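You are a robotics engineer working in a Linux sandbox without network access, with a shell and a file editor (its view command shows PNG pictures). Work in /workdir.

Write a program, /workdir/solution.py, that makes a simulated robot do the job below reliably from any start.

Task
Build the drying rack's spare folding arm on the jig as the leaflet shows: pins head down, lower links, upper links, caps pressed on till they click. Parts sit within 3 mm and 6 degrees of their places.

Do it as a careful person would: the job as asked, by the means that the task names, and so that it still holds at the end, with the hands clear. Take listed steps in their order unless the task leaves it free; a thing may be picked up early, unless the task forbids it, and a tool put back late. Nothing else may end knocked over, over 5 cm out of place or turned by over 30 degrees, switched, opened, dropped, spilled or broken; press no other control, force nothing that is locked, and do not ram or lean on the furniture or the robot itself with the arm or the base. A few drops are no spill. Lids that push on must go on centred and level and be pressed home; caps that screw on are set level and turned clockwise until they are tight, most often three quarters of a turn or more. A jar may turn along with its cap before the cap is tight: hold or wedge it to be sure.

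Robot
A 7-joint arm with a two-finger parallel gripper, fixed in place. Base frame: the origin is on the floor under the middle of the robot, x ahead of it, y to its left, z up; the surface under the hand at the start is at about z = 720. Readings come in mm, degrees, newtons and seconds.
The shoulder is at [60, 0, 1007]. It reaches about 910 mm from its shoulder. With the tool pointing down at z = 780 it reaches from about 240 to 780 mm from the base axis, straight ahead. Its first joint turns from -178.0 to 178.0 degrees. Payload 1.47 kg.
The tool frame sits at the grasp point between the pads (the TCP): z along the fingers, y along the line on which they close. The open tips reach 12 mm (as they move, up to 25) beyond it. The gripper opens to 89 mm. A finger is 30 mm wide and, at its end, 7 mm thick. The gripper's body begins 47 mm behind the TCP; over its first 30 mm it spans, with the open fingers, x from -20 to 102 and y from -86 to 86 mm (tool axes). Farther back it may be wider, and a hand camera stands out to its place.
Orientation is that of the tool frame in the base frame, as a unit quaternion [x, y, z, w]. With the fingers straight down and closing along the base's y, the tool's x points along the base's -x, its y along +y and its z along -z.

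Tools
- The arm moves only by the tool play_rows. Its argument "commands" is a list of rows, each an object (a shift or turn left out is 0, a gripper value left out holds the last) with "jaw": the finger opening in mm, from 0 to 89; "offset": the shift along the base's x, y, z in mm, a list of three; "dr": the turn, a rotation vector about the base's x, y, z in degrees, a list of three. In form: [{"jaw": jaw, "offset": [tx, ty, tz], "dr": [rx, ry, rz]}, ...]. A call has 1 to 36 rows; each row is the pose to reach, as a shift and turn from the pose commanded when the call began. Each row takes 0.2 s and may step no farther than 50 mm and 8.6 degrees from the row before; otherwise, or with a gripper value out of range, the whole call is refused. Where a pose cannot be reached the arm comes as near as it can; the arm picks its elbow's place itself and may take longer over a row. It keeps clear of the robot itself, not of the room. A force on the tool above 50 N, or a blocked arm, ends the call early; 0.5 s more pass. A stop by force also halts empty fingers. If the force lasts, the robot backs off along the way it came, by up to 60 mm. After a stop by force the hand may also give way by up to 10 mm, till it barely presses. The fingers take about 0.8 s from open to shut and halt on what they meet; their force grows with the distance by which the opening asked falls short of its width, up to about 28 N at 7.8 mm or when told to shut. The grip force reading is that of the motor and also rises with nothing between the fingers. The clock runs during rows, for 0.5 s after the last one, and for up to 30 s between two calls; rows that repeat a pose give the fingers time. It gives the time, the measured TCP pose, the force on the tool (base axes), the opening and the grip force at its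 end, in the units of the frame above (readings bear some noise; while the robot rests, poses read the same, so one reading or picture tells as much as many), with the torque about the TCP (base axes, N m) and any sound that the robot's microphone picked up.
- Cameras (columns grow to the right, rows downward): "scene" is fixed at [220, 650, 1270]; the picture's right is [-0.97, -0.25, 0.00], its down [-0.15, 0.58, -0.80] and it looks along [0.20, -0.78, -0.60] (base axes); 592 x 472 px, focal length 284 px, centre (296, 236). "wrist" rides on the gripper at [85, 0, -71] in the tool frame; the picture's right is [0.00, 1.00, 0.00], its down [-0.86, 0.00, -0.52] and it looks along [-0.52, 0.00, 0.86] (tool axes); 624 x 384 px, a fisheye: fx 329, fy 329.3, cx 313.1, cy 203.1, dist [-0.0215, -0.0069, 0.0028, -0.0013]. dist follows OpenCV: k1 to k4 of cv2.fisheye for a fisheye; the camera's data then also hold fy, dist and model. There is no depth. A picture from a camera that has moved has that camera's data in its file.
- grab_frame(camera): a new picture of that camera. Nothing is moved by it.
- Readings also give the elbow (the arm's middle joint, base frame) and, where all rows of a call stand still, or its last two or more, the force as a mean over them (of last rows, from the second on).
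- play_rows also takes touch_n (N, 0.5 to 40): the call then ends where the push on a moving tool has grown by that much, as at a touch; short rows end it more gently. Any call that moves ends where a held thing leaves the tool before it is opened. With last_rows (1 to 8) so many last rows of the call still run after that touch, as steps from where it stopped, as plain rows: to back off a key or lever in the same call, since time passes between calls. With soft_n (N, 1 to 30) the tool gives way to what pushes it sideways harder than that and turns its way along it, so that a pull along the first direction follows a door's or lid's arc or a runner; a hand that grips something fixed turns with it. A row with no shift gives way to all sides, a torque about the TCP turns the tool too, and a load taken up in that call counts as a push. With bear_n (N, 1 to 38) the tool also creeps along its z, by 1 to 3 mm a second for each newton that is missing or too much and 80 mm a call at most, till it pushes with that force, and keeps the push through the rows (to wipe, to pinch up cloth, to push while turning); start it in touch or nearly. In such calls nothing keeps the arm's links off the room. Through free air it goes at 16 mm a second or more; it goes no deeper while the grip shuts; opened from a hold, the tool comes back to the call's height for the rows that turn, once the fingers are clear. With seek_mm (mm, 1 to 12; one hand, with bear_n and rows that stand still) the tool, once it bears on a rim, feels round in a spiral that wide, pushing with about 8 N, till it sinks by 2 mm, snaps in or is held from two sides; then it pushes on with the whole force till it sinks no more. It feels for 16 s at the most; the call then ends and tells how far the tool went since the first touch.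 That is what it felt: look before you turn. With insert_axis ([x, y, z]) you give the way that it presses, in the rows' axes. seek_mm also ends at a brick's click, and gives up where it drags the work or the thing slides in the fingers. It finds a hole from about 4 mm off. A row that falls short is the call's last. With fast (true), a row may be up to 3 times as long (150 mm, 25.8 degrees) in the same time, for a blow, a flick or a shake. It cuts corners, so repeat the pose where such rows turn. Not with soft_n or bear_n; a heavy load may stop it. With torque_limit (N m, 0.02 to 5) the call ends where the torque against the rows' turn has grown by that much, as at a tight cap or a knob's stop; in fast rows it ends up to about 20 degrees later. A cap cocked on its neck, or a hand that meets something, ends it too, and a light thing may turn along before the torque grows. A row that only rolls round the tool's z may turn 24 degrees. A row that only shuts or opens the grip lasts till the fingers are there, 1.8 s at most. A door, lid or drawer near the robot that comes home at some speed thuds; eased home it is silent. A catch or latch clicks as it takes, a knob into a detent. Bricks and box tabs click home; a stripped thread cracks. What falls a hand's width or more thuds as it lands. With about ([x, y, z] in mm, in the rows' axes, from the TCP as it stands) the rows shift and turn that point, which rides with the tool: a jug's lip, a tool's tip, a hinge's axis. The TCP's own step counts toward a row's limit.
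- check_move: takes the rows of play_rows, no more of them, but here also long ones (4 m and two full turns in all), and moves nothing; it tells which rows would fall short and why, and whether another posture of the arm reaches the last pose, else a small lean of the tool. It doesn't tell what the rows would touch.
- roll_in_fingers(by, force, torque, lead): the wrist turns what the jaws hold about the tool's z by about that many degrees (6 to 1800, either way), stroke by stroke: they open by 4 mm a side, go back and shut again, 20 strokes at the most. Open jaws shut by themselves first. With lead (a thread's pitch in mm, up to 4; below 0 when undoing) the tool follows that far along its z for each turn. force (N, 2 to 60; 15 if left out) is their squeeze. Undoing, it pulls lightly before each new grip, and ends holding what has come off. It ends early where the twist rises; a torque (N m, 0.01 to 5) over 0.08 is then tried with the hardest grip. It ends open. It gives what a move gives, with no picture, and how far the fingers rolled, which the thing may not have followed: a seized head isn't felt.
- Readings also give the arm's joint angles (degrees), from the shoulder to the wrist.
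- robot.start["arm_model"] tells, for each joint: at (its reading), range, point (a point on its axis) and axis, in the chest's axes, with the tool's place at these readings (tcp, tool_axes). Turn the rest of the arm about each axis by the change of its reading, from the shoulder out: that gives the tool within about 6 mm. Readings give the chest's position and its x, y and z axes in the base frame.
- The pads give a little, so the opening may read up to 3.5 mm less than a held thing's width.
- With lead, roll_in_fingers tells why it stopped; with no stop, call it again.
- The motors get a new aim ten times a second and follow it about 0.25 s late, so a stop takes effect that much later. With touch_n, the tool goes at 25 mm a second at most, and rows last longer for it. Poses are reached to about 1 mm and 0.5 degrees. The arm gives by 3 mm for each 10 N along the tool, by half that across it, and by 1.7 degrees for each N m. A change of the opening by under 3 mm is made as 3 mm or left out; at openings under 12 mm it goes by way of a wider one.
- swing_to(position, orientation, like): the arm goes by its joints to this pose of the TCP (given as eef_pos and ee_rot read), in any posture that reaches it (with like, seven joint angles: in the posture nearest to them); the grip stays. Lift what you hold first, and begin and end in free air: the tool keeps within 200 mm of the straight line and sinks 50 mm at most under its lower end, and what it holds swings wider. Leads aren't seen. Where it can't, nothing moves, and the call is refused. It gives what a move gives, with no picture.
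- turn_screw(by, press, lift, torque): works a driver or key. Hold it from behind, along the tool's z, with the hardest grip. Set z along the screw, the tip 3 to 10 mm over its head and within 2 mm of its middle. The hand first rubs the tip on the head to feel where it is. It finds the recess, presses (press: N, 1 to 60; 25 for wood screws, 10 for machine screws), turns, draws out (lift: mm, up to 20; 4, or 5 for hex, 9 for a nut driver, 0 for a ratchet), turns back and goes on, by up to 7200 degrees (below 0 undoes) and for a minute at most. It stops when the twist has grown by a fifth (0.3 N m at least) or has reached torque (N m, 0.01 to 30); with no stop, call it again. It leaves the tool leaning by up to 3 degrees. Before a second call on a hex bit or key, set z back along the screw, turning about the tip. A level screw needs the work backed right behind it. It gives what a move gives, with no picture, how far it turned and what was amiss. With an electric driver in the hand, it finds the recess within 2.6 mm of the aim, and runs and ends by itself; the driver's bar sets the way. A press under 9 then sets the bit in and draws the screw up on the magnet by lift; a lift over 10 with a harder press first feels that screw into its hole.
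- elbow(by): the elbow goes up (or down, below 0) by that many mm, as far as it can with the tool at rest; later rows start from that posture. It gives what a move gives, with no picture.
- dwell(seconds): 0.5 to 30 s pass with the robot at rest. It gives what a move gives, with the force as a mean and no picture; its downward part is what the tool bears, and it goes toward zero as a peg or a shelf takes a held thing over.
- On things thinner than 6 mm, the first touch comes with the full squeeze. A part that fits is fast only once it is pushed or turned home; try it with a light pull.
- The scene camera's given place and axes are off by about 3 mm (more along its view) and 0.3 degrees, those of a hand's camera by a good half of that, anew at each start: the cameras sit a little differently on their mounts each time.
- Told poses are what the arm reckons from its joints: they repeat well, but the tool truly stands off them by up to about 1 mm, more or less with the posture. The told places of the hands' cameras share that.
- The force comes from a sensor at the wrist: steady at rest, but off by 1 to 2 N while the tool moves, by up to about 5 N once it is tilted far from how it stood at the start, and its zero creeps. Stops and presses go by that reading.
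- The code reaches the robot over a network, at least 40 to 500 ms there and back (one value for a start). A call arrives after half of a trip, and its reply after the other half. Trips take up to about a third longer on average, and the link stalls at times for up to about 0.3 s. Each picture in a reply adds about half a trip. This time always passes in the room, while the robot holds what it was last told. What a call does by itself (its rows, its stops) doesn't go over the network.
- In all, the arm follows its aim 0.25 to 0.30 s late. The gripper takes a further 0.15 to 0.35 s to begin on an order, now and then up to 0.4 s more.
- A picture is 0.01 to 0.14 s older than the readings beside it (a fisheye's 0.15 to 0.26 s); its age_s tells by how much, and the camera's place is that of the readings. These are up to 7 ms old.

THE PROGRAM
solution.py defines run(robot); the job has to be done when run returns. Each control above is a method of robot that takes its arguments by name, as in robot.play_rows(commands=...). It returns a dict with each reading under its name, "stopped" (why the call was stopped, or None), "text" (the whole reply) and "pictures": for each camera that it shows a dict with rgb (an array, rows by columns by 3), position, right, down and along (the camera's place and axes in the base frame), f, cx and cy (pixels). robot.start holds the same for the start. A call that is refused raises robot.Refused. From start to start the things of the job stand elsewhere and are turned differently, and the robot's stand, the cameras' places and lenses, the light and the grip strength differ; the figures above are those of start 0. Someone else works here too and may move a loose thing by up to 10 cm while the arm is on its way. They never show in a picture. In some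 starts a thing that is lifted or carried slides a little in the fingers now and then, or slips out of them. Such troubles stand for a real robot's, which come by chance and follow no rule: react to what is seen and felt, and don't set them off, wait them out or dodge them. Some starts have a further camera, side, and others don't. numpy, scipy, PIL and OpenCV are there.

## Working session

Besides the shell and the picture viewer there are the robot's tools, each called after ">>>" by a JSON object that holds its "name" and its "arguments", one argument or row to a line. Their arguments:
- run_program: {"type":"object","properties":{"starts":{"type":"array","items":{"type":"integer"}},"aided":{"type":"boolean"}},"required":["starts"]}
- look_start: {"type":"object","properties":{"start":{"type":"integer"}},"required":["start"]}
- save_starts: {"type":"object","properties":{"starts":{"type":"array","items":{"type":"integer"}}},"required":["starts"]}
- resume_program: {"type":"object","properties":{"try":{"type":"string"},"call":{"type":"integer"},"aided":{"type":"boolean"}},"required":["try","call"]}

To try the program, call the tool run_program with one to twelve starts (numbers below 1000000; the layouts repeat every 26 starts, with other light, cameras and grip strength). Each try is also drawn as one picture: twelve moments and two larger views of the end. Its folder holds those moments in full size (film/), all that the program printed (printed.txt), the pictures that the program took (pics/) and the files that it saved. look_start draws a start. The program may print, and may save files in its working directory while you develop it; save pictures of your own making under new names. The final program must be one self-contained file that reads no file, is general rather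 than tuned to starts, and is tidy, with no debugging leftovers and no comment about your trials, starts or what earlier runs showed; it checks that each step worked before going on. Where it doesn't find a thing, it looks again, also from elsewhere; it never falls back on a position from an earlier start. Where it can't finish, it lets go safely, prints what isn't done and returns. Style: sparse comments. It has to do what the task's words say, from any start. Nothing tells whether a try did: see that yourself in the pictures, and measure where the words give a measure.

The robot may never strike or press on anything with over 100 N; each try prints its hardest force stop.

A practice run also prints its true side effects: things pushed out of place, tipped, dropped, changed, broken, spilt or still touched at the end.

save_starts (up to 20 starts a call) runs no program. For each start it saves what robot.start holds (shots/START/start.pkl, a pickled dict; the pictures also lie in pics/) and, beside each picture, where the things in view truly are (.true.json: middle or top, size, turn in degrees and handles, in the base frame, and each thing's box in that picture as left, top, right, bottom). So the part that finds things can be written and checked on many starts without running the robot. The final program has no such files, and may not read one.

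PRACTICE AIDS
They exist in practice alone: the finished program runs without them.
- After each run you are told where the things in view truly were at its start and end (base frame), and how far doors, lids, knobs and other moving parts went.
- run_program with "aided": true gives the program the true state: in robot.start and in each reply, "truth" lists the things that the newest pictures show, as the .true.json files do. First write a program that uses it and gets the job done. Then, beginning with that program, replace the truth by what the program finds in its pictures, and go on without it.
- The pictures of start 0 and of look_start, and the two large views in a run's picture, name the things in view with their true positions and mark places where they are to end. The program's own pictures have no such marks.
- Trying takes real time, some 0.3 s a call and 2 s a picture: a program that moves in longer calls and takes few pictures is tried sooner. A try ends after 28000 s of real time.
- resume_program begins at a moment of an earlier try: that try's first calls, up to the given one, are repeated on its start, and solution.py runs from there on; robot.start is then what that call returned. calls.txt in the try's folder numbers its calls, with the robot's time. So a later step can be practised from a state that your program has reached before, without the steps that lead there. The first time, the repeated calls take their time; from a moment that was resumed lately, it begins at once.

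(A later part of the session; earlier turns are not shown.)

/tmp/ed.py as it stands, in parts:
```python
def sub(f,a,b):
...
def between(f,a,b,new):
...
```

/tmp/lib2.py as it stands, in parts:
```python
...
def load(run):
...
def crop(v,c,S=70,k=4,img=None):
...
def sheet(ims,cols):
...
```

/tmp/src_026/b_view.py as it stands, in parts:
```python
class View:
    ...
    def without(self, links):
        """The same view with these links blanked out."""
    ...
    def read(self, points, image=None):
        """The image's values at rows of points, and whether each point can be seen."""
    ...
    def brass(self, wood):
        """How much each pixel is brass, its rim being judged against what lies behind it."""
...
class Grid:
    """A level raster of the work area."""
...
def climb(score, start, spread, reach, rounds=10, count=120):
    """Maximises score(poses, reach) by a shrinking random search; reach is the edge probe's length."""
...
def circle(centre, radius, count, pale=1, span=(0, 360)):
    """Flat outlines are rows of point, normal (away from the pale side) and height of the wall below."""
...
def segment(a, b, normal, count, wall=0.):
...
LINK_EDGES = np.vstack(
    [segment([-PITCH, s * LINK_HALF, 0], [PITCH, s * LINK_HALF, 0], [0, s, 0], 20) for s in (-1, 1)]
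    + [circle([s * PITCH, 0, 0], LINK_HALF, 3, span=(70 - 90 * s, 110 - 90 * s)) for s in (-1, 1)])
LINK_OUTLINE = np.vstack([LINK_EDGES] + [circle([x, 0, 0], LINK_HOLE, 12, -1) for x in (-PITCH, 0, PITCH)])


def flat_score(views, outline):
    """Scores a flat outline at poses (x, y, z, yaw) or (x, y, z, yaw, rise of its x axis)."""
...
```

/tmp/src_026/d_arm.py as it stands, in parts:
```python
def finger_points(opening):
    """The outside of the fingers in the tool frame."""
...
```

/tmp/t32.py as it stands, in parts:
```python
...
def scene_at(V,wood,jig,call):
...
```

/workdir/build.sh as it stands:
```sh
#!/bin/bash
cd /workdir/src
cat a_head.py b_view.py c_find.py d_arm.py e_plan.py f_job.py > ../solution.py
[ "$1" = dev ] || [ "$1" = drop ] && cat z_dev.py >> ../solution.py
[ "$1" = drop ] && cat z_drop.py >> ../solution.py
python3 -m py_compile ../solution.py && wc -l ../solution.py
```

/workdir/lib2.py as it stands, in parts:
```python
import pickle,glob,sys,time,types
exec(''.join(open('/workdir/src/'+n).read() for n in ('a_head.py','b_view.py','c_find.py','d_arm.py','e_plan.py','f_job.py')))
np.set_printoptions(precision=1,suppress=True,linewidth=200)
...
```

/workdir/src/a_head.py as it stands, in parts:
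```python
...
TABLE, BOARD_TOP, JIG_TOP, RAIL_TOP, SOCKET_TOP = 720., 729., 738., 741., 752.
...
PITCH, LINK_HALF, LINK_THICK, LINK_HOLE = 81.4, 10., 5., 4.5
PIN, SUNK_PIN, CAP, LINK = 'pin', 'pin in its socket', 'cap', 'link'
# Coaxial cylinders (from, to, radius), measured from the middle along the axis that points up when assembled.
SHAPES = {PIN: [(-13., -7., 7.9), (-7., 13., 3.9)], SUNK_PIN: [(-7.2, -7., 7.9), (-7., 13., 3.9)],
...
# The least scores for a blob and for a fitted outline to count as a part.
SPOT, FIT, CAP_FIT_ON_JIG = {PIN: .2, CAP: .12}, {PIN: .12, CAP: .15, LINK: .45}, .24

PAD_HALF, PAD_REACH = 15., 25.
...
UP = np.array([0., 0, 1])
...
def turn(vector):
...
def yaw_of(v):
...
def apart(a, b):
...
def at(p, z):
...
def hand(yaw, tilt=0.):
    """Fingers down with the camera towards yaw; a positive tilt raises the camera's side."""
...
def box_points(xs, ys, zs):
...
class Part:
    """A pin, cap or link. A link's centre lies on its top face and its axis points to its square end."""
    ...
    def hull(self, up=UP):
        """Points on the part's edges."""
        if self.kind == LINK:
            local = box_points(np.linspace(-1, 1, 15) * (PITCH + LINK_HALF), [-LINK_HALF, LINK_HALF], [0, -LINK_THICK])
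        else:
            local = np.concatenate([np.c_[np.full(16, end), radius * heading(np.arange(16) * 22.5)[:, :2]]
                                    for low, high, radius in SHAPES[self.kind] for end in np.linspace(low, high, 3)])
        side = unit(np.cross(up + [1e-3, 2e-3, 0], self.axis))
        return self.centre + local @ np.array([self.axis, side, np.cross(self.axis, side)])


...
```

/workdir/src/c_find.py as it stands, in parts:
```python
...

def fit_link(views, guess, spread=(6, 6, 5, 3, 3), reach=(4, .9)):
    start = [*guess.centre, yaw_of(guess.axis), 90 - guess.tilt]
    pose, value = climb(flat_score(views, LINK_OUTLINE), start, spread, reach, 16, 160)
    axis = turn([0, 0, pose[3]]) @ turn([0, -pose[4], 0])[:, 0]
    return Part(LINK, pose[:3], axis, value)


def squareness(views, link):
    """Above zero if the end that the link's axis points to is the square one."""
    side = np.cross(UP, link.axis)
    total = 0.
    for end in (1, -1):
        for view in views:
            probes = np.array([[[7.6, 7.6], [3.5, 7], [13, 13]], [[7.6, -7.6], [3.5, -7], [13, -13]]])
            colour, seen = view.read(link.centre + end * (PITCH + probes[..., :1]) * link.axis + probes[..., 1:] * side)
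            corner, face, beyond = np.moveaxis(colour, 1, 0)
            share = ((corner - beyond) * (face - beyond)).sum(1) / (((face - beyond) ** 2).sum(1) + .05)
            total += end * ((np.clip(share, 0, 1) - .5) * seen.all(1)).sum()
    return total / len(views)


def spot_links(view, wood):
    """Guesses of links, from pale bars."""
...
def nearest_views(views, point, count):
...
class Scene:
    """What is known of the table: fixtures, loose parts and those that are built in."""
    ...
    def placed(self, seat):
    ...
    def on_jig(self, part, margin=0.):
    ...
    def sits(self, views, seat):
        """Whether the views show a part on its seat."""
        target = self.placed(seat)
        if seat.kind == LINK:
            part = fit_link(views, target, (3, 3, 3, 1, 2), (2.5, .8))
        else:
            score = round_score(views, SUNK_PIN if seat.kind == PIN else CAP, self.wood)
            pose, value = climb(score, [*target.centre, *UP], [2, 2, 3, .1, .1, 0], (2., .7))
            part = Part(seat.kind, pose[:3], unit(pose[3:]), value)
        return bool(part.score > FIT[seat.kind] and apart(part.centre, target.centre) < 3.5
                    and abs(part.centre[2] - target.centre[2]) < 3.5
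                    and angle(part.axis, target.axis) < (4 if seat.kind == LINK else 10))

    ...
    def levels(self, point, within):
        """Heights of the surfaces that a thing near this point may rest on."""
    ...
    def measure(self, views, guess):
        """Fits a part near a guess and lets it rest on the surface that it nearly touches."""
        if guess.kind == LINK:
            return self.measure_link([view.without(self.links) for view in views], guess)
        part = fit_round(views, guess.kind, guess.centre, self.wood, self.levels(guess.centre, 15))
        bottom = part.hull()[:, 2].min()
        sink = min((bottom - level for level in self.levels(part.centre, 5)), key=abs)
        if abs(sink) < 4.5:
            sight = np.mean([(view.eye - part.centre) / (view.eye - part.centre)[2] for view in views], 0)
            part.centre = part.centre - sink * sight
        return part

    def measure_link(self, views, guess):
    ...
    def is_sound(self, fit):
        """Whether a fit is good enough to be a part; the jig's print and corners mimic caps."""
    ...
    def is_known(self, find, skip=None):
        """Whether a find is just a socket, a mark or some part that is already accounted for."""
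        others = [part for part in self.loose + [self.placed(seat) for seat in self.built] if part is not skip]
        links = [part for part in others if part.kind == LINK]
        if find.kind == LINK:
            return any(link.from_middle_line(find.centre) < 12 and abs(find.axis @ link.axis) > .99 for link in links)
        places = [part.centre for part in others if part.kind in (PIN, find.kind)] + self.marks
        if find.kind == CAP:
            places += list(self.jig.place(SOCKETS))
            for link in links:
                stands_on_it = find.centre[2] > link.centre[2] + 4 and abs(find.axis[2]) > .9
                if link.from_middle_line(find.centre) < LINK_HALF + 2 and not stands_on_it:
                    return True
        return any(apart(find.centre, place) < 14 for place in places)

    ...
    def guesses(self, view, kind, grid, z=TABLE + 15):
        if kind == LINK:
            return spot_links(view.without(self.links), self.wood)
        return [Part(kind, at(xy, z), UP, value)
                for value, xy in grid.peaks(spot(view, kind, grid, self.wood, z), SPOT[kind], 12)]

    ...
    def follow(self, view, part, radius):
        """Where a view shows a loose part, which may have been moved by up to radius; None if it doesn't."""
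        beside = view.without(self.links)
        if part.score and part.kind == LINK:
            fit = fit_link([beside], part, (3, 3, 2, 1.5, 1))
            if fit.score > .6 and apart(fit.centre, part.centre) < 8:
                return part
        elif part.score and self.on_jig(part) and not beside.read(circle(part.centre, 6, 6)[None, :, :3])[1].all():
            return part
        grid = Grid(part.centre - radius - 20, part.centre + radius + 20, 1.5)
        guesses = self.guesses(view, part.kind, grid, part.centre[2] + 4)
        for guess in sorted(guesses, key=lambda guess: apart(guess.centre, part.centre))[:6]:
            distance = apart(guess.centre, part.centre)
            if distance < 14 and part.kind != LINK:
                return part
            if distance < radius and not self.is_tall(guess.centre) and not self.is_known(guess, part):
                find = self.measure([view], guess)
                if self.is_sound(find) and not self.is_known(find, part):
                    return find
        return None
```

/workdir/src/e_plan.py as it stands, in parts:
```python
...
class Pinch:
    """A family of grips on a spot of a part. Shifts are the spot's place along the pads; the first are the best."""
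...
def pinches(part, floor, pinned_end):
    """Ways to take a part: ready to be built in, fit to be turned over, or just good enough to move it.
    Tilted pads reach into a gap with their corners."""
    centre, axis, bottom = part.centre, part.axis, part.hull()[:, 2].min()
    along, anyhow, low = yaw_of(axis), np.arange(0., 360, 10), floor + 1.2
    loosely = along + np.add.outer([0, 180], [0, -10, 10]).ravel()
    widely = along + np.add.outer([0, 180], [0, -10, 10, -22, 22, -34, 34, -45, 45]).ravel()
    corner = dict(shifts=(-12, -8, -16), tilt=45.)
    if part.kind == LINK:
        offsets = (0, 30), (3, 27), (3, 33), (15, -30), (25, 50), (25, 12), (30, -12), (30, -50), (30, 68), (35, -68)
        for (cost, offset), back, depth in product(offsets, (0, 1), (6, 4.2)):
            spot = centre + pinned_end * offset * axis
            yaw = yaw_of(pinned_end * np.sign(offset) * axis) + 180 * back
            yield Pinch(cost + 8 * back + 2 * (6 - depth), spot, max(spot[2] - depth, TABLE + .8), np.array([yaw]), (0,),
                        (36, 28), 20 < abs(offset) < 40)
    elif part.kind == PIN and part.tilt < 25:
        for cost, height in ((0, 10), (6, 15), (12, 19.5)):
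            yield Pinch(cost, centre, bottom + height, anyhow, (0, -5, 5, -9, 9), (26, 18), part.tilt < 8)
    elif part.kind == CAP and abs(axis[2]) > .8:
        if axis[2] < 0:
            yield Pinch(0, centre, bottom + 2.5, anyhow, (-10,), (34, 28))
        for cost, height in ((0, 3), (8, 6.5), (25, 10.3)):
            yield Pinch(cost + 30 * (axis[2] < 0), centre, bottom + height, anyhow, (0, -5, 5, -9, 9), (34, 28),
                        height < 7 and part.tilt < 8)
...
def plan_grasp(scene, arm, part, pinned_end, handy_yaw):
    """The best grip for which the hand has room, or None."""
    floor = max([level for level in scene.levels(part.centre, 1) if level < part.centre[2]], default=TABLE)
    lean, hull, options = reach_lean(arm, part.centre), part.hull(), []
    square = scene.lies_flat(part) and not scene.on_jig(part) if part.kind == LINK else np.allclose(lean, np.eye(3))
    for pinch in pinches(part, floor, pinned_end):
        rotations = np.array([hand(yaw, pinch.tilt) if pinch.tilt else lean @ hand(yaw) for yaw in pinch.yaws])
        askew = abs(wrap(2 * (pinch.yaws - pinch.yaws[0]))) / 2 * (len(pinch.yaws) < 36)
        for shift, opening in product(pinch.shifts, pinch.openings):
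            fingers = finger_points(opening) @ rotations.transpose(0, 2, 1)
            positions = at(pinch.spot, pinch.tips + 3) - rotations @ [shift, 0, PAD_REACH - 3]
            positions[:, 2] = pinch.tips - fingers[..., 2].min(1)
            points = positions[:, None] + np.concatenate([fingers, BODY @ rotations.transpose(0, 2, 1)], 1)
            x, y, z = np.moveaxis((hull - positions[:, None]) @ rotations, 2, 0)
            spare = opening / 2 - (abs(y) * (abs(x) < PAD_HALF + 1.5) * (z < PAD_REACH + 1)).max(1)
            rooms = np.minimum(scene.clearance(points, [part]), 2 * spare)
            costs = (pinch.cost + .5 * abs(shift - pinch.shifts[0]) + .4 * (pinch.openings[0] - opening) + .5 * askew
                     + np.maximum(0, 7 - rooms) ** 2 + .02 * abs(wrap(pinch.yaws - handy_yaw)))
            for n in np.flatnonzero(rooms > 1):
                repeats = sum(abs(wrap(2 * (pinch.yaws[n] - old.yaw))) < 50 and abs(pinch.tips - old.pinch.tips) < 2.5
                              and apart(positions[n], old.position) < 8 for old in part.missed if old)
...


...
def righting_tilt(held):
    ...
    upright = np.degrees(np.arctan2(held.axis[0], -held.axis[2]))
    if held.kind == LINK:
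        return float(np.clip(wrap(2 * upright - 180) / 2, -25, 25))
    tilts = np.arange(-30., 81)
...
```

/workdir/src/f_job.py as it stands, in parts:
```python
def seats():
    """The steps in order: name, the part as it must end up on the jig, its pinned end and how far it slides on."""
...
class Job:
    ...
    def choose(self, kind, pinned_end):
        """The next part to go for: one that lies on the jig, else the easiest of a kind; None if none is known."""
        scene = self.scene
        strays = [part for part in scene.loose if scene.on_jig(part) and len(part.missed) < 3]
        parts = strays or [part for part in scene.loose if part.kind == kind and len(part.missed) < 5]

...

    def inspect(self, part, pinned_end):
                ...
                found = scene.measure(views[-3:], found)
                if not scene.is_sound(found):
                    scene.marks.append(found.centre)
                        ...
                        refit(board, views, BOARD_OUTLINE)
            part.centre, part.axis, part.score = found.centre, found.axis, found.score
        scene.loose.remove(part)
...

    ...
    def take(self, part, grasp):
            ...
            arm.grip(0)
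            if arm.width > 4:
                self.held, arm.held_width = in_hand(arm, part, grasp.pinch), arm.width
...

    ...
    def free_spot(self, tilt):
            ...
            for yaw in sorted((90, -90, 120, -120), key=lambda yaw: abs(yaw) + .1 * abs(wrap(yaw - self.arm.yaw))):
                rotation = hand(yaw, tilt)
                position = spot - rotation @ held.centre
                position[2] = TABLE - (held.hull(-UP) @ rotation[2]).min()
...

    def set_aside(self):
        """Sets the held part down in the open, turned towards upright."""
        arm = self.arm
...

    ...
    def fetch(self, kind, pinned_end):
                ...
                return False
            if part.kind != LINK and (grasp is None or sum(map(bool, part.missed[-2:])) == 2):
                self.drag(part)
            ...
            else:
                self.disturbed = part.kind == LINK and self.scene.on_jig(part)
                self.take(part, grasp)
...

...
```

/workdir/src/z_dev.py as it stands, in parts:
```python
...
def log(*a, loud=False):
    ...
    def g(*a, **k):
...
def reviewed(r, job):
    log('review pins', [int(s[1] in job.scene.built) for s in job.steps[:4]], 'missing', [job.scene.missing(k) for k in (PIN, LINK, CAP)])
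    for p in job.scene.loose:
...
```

View /workdir/v/m.png

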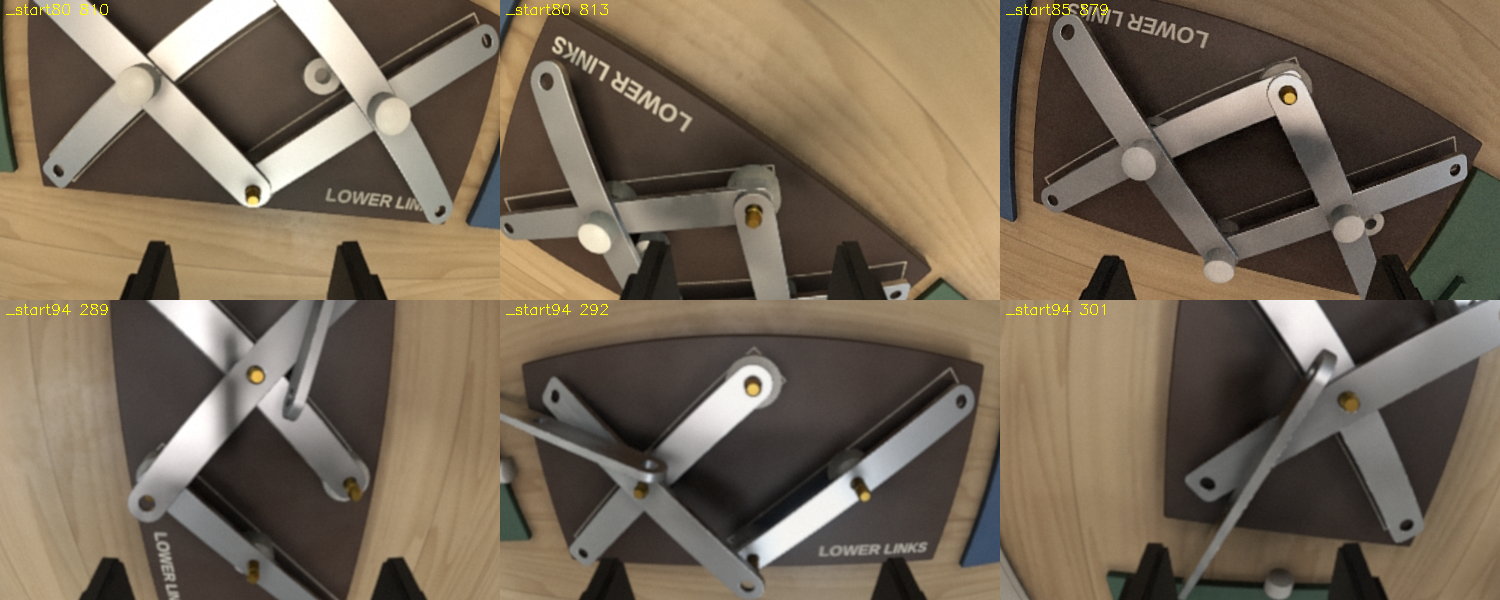

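```bash
cd /workdir && export OMP_NUM_THREADS=1 && cat > /tmp/t35.py <<'E'
exec(open('/tmp/t32.py').read().split("if __name__")[0])
RIDGE=np.vstack([segment([-PITCH,s*2.5,0],[PITCH,s*2.5,0],[0,s,0],24) for s in (-1,1)])
def fit(views,c,yaw,spread,reach,count):
    return climb(flat_score(views,RIDGE),[*c,yaw,0],spread,reach,16,count)
for run,calls,c,yaw,true in (('027_start79',(446,428,431,437),[543.5,-85.3,760],48,[544,-106,777,49]),('029_start94',(301,289,292,295),[618.8,92.5,760],69,[629,98,766,73])):
    V,wood,jig=load(run)
    for k in calls:
        t0=time.time(); p,v=fit([V[k]],c,yaw,[14,14,8,7,5],(3.5,1),1200); print(run,k,p,'%.2f'%v,'%.1fs'%(time.time()-t0))
    for ks in ((0,1),(0,2),(0,3),(1,2,3)):
        p,v=fit([V[calls[k]] for k in ks],c,yaw,[14,14,12,7,7],(3.5,1),2000); print('  ',ks,p,'%.2f'%v,true)
# false alarms: no edgewise link present
V,wood,jig=load('029_start92'); rng=np.random.default_rng(0); out=[]
for k in list(V)[40::5]:
    v=V[k]
    if v.tcp[2]<870 and not v.held:
        p,val=fit([v],at(v.tcp,755),rng.uniform(0,180),[14,14,8,7,5],(3.5,1),1200); out.append(round(val,2))
print(sorted(out))
V,wood,jig=load('027_start79'); out=[]
for k in (332,329,326,323,362,359,356,353,338):
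  for yaw in (48,90,132):
    v=V[k]; p,val=fit([v],at(jig.centre+[0,60,0],755),yaw,[14,14,8,7,5],(3.5,1),1200); out.append(round(val,2))
print(sorted(out))
E
python3 /tmp/t35.py
```

```text
027_start79 446 [542.3 -96.8 761.   50.4   0.6] 0.81 0.2s
027_start79 428 [ 548.2 -102.5  773.2   49.5    4.5] 0.79 0.2s
027_start79 431 [553.4 -93.4 769.1  49.2   3.5] 0.83 0.2s
027_start79 437 [ 546.  -104.2  769.8   49.1    5.8] 0.81 0.2s
   (0, 1) [ 549.8 -100.1  776.3   49.4    2.6] 0.80 [544, -106, 777, 49]
   (0, 2) [549.7 -99.9 776.   49.6   2. ] 0.83 [544, -106, 777, 49]
   (0, 3) [ 549.6 -100.8  776.8   49.4    2.5] 0.81 [544, -106, 777, 49]
   (1, 2, 3) [ 550.2 -100.   777.5   49.3    3.2] 0.80 [544, -106, 777, 49]
029_start94 301 [629.7 100.7 762.6  69.8  -1.6] 0.74 0.1s
029_start94 289 [631.4  96.1 755.7  76.2   0.5] 0.72 0.1s
029_start94 292 [621.9  94.1 757.1  66.   -2.4] 0.68 0.1s
029_start94 295 [627.   89.5 768.1  72.6 -12.4] 0.66 0.1s
   (0, 1) [629.7 106.2 755.4  70.1  -2.5] 0.64 [629, 98, 766, 73]
   (0, 2) [627.7  90.8 768.   70.9  -9.3] 0.69 [629, 98, 766, 73]
   (0, 3) [628.2  98.4 759.8  71.7  -8.5] 0.68 [629, 98, 766, 73]
   (1, 2, 3) [629.2  92.9 768.9  71.7 -10.8] 0.65 [629, 98, 766, 73]
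[0.16, 0.17, 0.18, 0.19, 0.19, 0.22, 0.25, 0.26, 0.27, 0.29, 0.31, 0.31, 0.33, 0.36, 0.42, 0.43, 0.49]
[0.05, 0.19, 0.24, 0.26, 0.26, 0.28, 0.31, 0.31, 0.33, 0.33, 0.34, 0.35, 0.35, 0.39, 0.44, 0.49, 0.5, 0.52, 0.52, 0.52, 0.53, 0.53, 0.54, 0.54, 0.56, 0.58, 0.58]
```

```bash
cd /workdir && export OMP_NUM_THREADS=1 && rm -rf /tmp/src_029 && cp -r src /tmp/src_029 && python3 - <<'E'
exec(open('/workdir/ed.py').read())
sub('a_head.py',"""PIN, SUNK_PIN, CAP, LINK = 'pin', 'pin in its socket', 'cap', 'link'
""","""PIN, SUNK_PIN, CAP, LINK, EDGEWISE = 'pin', 'pin in its socket', 'cap', 'link', 'link on its edge'
# A link's half width and its height, as it lies or stands.
BARS = {LINK: (LINK_HALF, LINK_THICK), EDGEWISE: (LINK_THICK / 2, 2 * LINK_HALF)}
""")
sub('a_head.py',"{PIN: .12, CAP: .15, LINK: .45}, .24","{PIN: .12, CAP: .15, LINK: .45, EDGEWISE: .6}, .24")
sub('a_head.py',"""        if self.kind == LINK:
            local = box_points(np.linspace(-1, 1, 15) * (PITCH + LINK_HALF), [-LINK_HALF, LINK_HALF], [0, -LINK_THICK])
""","""        if self.kind in BARS:
            half, height = BARS[self.kind]
            local = box_points(np.linspace(-1, 1, 15) * (PITCH + LINK_HALF), [-half, half], [0, -height])
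""")
sub('b_view.py',"""LINK_OUTLINE = np.vstack([LINK_EDGES] + [circle([x, 0, 0], LINK_HOLE, 12, -1) for x in (-PITCH, 0, PITCH)])
""","""BAR_OUTLINES = {
    LINK: np.vstack([LINK_EDGES] + [circle([x, 0, 0], LINK_HOLE, 12, -1) for x in (-PITCH, 0, PITCH)]),
    EDGEWISE: np.vstack([segment([-PITCH, s * LINK_THICK / 2, 0], [PITCH, s * LINK_THICK / 2, 0], [0, s, 0], 24)
                         for s in (-1, 1)])}
""")
between('c_find.py',"def fit_link(","def squareness","""def fit_link(views, guess, spread=(6, 6, 5, 3, 3), reach=(4, .9), count=160):
    start = [*guess.centre, yaw_of(guess.axis), 90 - guess.tilt]
    pose, value = climb(flat_score(views, BAR_OUTLINES[guess.kind]), start, spread, reach, 16, count)
    axis = turn([0, 0, pose[3]]) @ turn([0, -pose[4], 0])[:, 0]
    return Part(guess.kind, pose[:3], axis, value)


""")
sub('c_find.py',"""        target = self.placed(seat)
        if seat.kind == LINK:
            part = fit_link(""","""        target = self.placed(seat)
        if seat.kind == CAP and any(view.read(target.centre[None, None], view.brass(self.wood))[0] > .5 for view in views):
            return False
        if seat.kind == LINK:
            part = fit_link(""")
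sub('c_find.py','"""Whether the views show a part on its seat."""','"""Whether the views show a part on its seat; a cap has to hide its pin."""')
sub('c_find.py',"""            return self.measure_link([view.without(self.links) for view in views], guess)
""","""            return self.measure_link([view.without(self.links) for view in views], guess)
        if guess.kind == EDGEWISE:
            return fit_link(views, guess, (14, 14, 12, 7, 7), (3.5, 1), 2000)
""")
sub('c_find.py',"""        if find.kind == LINK:
            return any(link.from""","""        if find.kind in BARS:
            return any(link.from""")
sub('c_find.py',"""        if kind == LINK:
            return spot_links(""","""        if kind in BARS:
            return spot_links(""")
sub('c_find.py',"if distance < 14 and part.kind != LINK:","if distance < 14 and part.kind not in BARS:")
sub('c_find.py',"""                if self.is_sound(find) and not self.is_known(find, part):
                    return find
        return None""","""                if self.is_sound(find) and not self.is_known(find, part):
                    return find
        if part.kind == EDGEWISE or part.kind == LINK and not part.score:
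            find = self.measure([view], Part(EDGEWISE, at(part.centre, self.levels(part.centre, 60)[-1] + 8), part.axis))
            if self.is_sound(find):
                return part if part.kind == EDGEWISE else find
        return None""")
between('e_plan.py',"    if part.kind == LINK:\n        offsets","    elif part.kind == PIN and part.tilt < 25","""    if part.kind in BARS:
        offsets = (0, 30), (3, 27), (3, 33), (15, -30), (25, 50), (25, 12), (30, -12), (30, -50), (30, 68), (35, -68)
        depths = (6, 4.2) if part.kind == LINK else (12, 7)
        for (cost, offset), back, depth in product(offsets, (0, 1), depths):
            spot = centre + pinned_end * offset * axis
            yaw = yaw_of(pinned_end * np.sign(offset) * axis) + 180 * back
            yield Pinch(cost + 8 * back + 2 * (depths[0] - depth), spot, max(spot[2] - depth, TABLE + .8),
                        np.array([yaw]), (0,), (36, 28), 20 < abs(offset) < 40)
""")
sub('e_plan.py',"""            fingers = finger_points(opening) @ rotations.transpose(0, 2, 1)
""","""            between = box_points([-PAD_HALF, 0, PAD_HALF], [0], [PAD_REACH])
            fingers = np.vstack([finger_points(opening), between]) @ rotations.transpose(0, 2, 1)
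""")
sub('e_plan.py',"    if held.kind == LINK:\n        return float(np.clip","    if held.kind in BARS:\n        return float(np.clip")
sub('f_job.py',"strays = [part for part in scene.loose if scene.on_jig(part) and len(part.missed) < 3]","strays = [part for part in scene.loose\n                  if (scene.on_jig(part) or part.kind == EDGEWISE) and len(part.missed) < 3]")
sub('f_job.py',"one that lies on the jig, else","one that is astray, else")
sub('f_job.py',"if not scene.is_sound(found):","if not scene.is_sound(found) or scene.is_known(found, part):")
sub('f_job.py',"part.centre, part.axis, part.score = found.centre, found.axis, found.score","part.kind, part.centre, part.axis, part.score = found.kind, found.centre, found.axis, found.score")
sub('f_job.py',"if arm.width > 4:","if arm.width > 2.5:")
sub('f_job.py',"rotation = hand(yaw, tilt)\n                position = spot","rotation = hand(yaw, tilt) @ turn([25 * (held.kind == EDGEWISE), 0, 0])\n                position = spot")
sub('f_job.py','"""Sets the held part down in the open, turned towards upright."""','"""Sets the held part down in the open, turned so that it falls upright, or flat if it is a link."""')
sub('f_job.py',"if part.kind != LINK and (grasp is None","if part.kind not in BARS and (grasp is None")
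sub('f_job.py',"self.disturbed = part.kind == LINK and self.scene.on_jig(part)","self.disturbed = part.kind in BARS and self.scene.on_jig(part)")
E
sed -i 's/LINK_OUTLINE/BAR_OUTLINES[LINK]/g' lib2.py; grep -n LINK_OUTLINE src/*
cat > /tmp/t36.py <<'E'
exec(open('/workdir/lib2.py').read())
S=list(seats()); res={0:[],1:[]}
for run in sorted(glob.glob('/workdir/runs/02[7-9]_*')):
    V,wood,jig=load(run.split('/')[-1]); s=Scene(wood,jig)
    for c,v in V.items():
        if v.held or v.tcp[2]>890 or not set(range(8))<=set(v.r.get('built',[])) or (run.endswith('85') and c>895): continue
        b=None
        for n in range(8,12):
            t=s.placed(S[n][1])
            if apart(t.centre,v.tcp)>25: continue
            b=v.brass(wood) if b is None else b
            has=any(u['name']=='pin cap' and apart(u['centre'],t.centre)<5 and u['centre'][2]>765 for u in v.r['truth'])
            res[int(has)].append(round(float(v.read(t.centre[None,None],b)[0].max()),2))
for k in res: print('capped' if k else 'bare',len(res[k]),sorted(res[k])[:8],sorted(res[k])[-8:])
E
python3 /tmp/t36.py
```

```text
bare 13 [0.0, 0.0, 0.0, 0.0, 0.0, 0.94, 1.0, 1.0] [0.94, 1.0, 1.0, 1.0, 1.0, 1.0, 1.0, 1.0]
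capped 43 [0.0, 0.0, 0.0, 0.0, 0.0, 0.0, 0.0, 0.0] [0.0, 0.0, 0.0, 0.0, 0.0, 0.0, 0.0, 0.0]
```

```bash
cd /workdir && export OMP_NUM_THREADS=1 && python3 - <<'E'
exec(open('/workdir/lib2.py').read())
S=list(seats()); ims=[]
for run in sorted(glob.glob('/workdir/runs/02[7-9]_*')):
    V,wood,jig=load(run.split('/')[-1]); s=Scene(wood,jig)
    for c,v in V.items():
        if v.held or v.tcp[2]>890 or not set(range(8))<=set(v.r.get('built',[])) or (run.endswith('85') and c>895): continue
        for n in range(8,12):
            t=s.placed(S[n][1])
            if apart(t.centre,v.tcp)>25: continue
            has=any(u['name']=='pin cap' and apart(u['centre'],t.centre)<5 and u['centre'][2]>765 for u in v.r['truth'])
            if not has:
                val=float(v.read(t.centre[None,None],v.brass(wood))[0].max())
                im,pr=crop(v,t.centre,50,4); cv2.putText(im,'%s %d %.1f'%(run[-2:],c,val),(3,14),0,.5,(255,255,0),1); ims.append(im)
sheet(ims,7)
E
```

```text
(no output)
```

View /workdir/v/m.png

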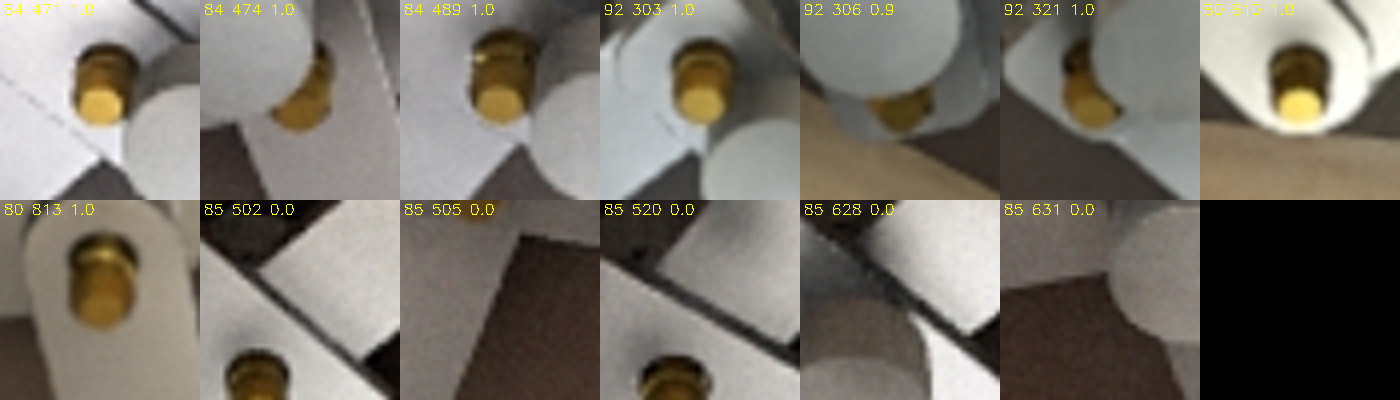

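```bash
cd /workdir && ./build.sh drop
```

```text
1628 ../solution.py
```

>>> {"name": "run_program", "arguments": {
  "starts": [94,80,85],
  "aided": true
}}

```text
start 94: the program ran to its end; ended at 1119 s after 688 calls; force stops 0; side effects: none; picture: runs/030_start94/film.png
truly, at the start (base frame, mm): pivot pin middle [521.0, 249.0, 742.0], turned -135.0 degrees; pivot pin middle [585.0, 394.0, 742.0], turned -6.0 degrees; pivot pin middle [503.0, -429.0, 742.0], turned 124.0 degrees; pivot pin middle [569.0, -230.0, 742.0], turned 88.0 degrees; flat link middle [627.0, 294.0, 743.0], turned -85.0 degrees; flat link middle [610.0, -337.0, 743.0], turned -88.0 degrees; flat link middle [682.0, 300.0, 743.0], turned -85.0 degrees; flat link middle [665.0, -335.0, 743.0], turned -88.0 degrees; pin cap middle [517.0, 393.0, 736.0], turned 21.0 degrees; pin cap middle [589.0, 168.0, 729.0], turned 0.0 degrees; pin cap middle [571.0, -307.0, 736.0], turned 118.0 degrees; pin cap middle [541.0, -367.0, 736.0], turned 30.0 degrees; green parts board middle [607.0, 293.0, 730.0], turned -85.0 degrees
truly, at the end (base frame, mm): flat link middle [589.0, -90.0, 754.0], turned -47.0 degrees; flat link middle [589.0, 30.0, 754.0], turned -47.0 degrees; flat link middle [589.0, -90.0, 759.0], turned -132.0 degrees; flat link middle [588.0, 30.0, 759.0], turned -132.0 degrees; pin cap middle [533.0, -30.0, 770.0], turned -10.0 degrees; pin cap middle [588.0, -90.0, 770.0], turned -21.0 degrees; pin cap middle [643.0, -30.0, 770.0], turned 22.0 degrees; pin cap middle [588.0, 30.0, 770.0], turned 116.0 degrees; link jig middle [588.0, -30.0, 736.0], turned -90.0 degrees; blue parts board middle [590.0, -338.0, 730.0], turned -88.0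 degrees; green parts board middle [607.0, 293.0, 730.0], turned -85.0 degrees
240   held link true-prior [0.1 0.1 0.3] after [0.1 0.1 0.3] tilt 180
calls 688 robot s 1119.0 real s 1354 {'aside': 3, 'survey': 3, 'review': 7, 'GONE': 1, 'NOGRASP': 1, 'DRAG': 1, 'LETGO': 5, 'DROPPED': 0, 'install link False': 0}

start 80: the program ran to its end; ended at 1372 s after 711 calls; force stops 0; side effects: none; picture: runs/030_start80/film.png
truly, at the start (base frame, mm): pivot pin middle [542.0, 219.0, 742.0], turned -82.0 degrees; pivot pin middle [537.0, 128.0, 742.0], turned -108.0 degrees; pivot pin middle [465.0, -389.0, 742.0], turned 99.0 degrees; pivot pin middle [684.0, -381.0, 726.0], turned -90.0 degrees; flat link middle [581.0, 222.0, 743.0], turned -89.0 degrees; flat link middle [572.0, -382.0, 743.0], turned -91.0 degrees; flat link middle [636.0, 222.0, 743.0], turned -89.0 degrees; flat link middle [627.0, -383.0, 743.0], turned -91.0 degrees; pin cap middle [658.0, 86.0, 727.0], turned -73.0 degrees; pin cap middle [437.0, 151.0, 727.0], turned 8.0 degrees; pin cap middle [412.0, -367.0, 727.0], turned 6.0 degrees; pin cap middle [489.0, -424.0, 736.0], turned -176.0 degrees; link jig middle [538.0, -80.0, 736.0], turned -90.0 degrees; green parts board middle [561.0, 221.0, 730.0], turned -89.0 degrees
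truly, at the end (base frame, mm): flat link middle [538.0, -140.0, 754.0], turned -48.0 degrees; flat link middle [539.0, -20.0, 754.0], turned -47.0 degrees; flat link middle [538.0, -140.0, 759.0], turned -133.0 degrees; flat link middle [538.0, -20.0, 759.0], turned -132.0 degrees; pin cap middle [483.0, -80.0, 770.0], turned -173.0 degrees; pin cap middle [538.0, -20.0, 770.0], turned 31.0 degrees; pin cap middle [538.0, -140.0, 770.0], turned -105.0 degrees; pin cap middle [593.0, -80.0, 770.0], turned 150.0 degrees; link jig middle [538.0, -80.0, 736.0], turned -90.0 degrees; blue parts board middle [552.0, -382.0, 730.0], turned -91.0 degrees; green parts board middle [561.0, 221.0, 730.0], turned -89.0 degrees
calls 710 robot s 1371.6 real s 1524 {'aside': 10, 'survey': 1, 'review': 3, 'GONE': 0, 'NOGRASP': 1, 'DRAG': 1, 'LETGO': 4, 'DROPPED': 1, 'install link False': 0}

start 85: the program ran to its end; ended at 1574 s after 876 calls; force stops 0; side effects: none; picture: runs/030_start85/film.png
truly, at the start (base frame, mm): pivot pin middle [513.0, 401.0, 726.0], turned 3.0 degrees; pivot pin middle [445.0, 366.0, 733.0], turned -82.0 degrees; pivot pin middle [447.0, -239.0, 733.0], turned -15.0 degrees; flat link middle [593.0, 257.0, 743.0], turned -88.0 degrees; flat link middle [578.0, -325.0, 743.0], turned -90.0 degrees; flat link middle [648.0, 259.0, 743.0], turned -88.0 degrees; flat link middle [633.0, -325.0, 743.0], turned -90.0 degrees; pin cap middle [536.0, 165.0, 736.0], turned -119.0 degrees; pin cap middle [475.0, 248.0, 736.0], turned 164.0 degrees; pin cap middle [519.0, -297.0, 736.0], turned -35.0 degrees; pin cap middle [445.0, -347.0, 727.0], turned -134.0 degrees; green parts board middle [573.0, 256.0, 730.0],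 turned -88.0 degrees; link jig middle [538.0, -30.0, 736.0], turned -90.0 degrees; blue t-shirt middle [589.0, 563.0, 752.0], its own corners (two of the hem, then the upper outer ends) [[593.0, 484.0, 721.0], [585.0, 556.0, 721.0], [687.0, 612.0, 721.0], [512.0, 508.0, 721.0]], the middle of its top edge [611.0, 647.0, 725.0], 20% lying open; folding arm leaflet middle [825.0, 380.0, 853.0], turned -82.0 degrees
truly, at the end (base frame, mm): pivot pin middle [483.0, -30.0, 759.0], turned 16.0 degrees; flat link middle [539.0, -90.0, 754.0], turned -47.0 degrees; flat link middle [539.0, 30.0, 754.0], turned -48.0 degrees; flat link middle [539.0, -90.0, 759.0], turned -132.0 degrees; flat link middle [538.0, 30.0, 759.0], turned -132.0 degrees; pin cap middle [516.0, 48.0, 766.0], turned -114.0 degrees; pin cap middle [538.0, 30.0, 770.0], turned 134.0 degrees; pin cap middle [593.0, -30.0, 770.0], turned 79.0 degrees; pin cap middle [539.0, -90.0, 770.0], turned -113.0 degrees; link jig middle [538.0, -30.0, 736.0], turned -90.0 degrees; green parts board middle [573.0, 256.0, 730.0], turned -88.0 degrees; blue parts board middle [558.0, -325.0, 730.0], turned -90.0 degrees
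602 BLOCKED there is no room to look at a part
602 BLOCKED there is no room to look at a part
602 BLOCKED there is no room to look at a part
602 BLOCKED there is no room to look at a part
602 BLOCKED there is no room to look at a part
Not done: cap 4 (a part or the jig is nowhere to be seen).
calls 875 robot s 1573.7 real s 1635 {'aside': 4, 'survey': 9, 'review': 10, 'GONE': 5, 'NOGRASP': 0, 'DRAG': 0, 'LETGO': 5, 'DROPPED': 0, 'install link False': 0}
```

```bash
cd /workdir; export OMP_NUM_THREADS=1; grep -E "inspect cap|LETGO cap|DROPPED|DRAG|review|^[0-9]+     cap|verify cap" runs/030_start85/log.txt | cut -c1-135 | awk '$1>440' | head -40; python3 - <<'E'
exec(open('/tmp/t32.py').read().split("if __name__")[0])
import re
V,wood,jig=load('030_start85'); keys=list(V)
calls=[int(l.split()[0]) for l in open('/workdir/runs/030_start85/log.txt') if 'review pins' in l][-2:-1]
for call in calls:
    i=keys.index(call); views=[V[k] for k in keys[i-3:i+1]]
    s=scene_at(V,wood,jig,call); p=np.array([516,48,766.]); grid=Grid(jig.centre-230,jig.centre+230,1.5); ims=[]
    for v in views:
        sp=spot(v,CAP,grid,wood,749); near=np.linalg.norm(grid.xy-p[:2],axis=2)<20
        xy=grid.xy[near][sp[near].argmax()]; g=Part(CAP,at(xy,749),UP)
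        f=s.measure(nearest_views(views,g.centre,3),g)
        print('%.2f'%sp[near].max(),xy,s.is_known(g),'fit',f.centre,'%.0f %.2f'%(f.tilt,f.score),s.is_known(f)); ims.append(crop(v,p,90,3)[0])
    sheet(ims,4)
E
```

```text
445 review pins [1, 1, 1, 1] missing [0, 0, 0]
445     cap [528.2  41.8 736. ] t0 y0 s0.00 (err [ 13.2  -6.2 -30. ] T86)
454 inspect cap [516.5  46.9 766.7] t19 y103 s0.37 (err [ 1.5 -1.1  0.7] T86) GONE
460 inspect cap [475.3 248.1 736. ] t0 y0 s0.65 (err [0.3 0.1 0. ] T0) cost 0/0 yaw 30 z 757.0 open 34 ready
486 inspect cap [ 445.6 -346.3  727. ] t0 y0 s0.50 (err [0.6 0.7 0. ] T0) cost 4/0 yaw 0 z 748.0 open 34 ready
493 LETGO cap t 0.64 [ 489.6 -184.5  825.1]
508 review pins [1, 1, 1, 1] missing [0, 0, 0]
508     cap [ 499.3 -225.6  736. ] t0 y0 s0.66 (err [1.3 2.4 0. ] T0)
508     cap [ 498.4 -185.   736. ] t0 y90 s0.00 (err [ 0.4 43.   0. ] T0)
526 inspect cap [ 469.  -159.9  729.7] t90 y28 s0.27 (err [-29.   68.1  -6.3] T0) GONE
532 inspect cap [ 498.4 -227.1  736. ] t0 y0 s0.68 (err [0.4 0.9 0. ] T0) cost 0/0 yaw 340 z 757.0 open 34 ready
559   verify cap True
602     cap [854.8 178.4 729.4] t90 y133 s0.18 (err [261.8 208.4 -40.6] T0)
639 review pins [1, 1, 1, 1] missing [0, 0, 1]
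662     cap [818.2 178.2 724.1] t90 y-176 s0.23 (err [225.2 208.2 -45.9] T0)
668 inspect cap [818.2 178.2 724.1] t90 y-176 s0.23 (err [280.2 148.2 -45.9] T0) GONE
697     cap [ 478.6 -116.6  742.2] t90 y93 s0.27 (err [-60.4 -26.6 -27.8] T0)
709 review pins [1, 1, 1, 1] missing [0, 0, 0]
709     cap [ 478.6 -116.6  742.2] t90 y93 s0.27 (err [-60.4 -26.6 -27.8] T0)
715 inspect cap [ 478.6 -116.6  742.2] t90 y93 s0.27 (err [-114.4  -86.6  -27.8] T0) GONE
753 review pins [1, 1, 1, 1] missing [0, 0, 1]
776     cap [ 595.  -149.2  764. ] t180 y-180 s0.35 (err [ 56.  -59.2  -6. ] T0)
788 review pins [1, 1, 1, 1] missing [0, 0, 0]
788     cap [ 595.  -149.2  764. ] t180 y-180 s0.35 (err [ 56.  -59.2  -6. ] T0)
794 inspect cap [ 595.  -149.2  764. ] t180 y-180 s0.35 (err [ 56.  -59.2  -6. ] T0) GONE
835 review pins [1, 1, 1, 1] missing [0, 0, 1]
873 review pins [1, 1, 1, 1] missing [0, 0, 1]
0.19 [515.2  46.5] True fit [516.3  47.7 767. ] 85 0.26 True
0.42 [519.7  42. ] True fit [516.2  47.9 766.4] 90 0.27 True
0.25 [533.2  57. ] False fit [526.5  46.7 749.7] 50 0.20 True
0.24 [527.2  64.5] False fit [512.5  48.5 768.7] 55 0.28 True
```

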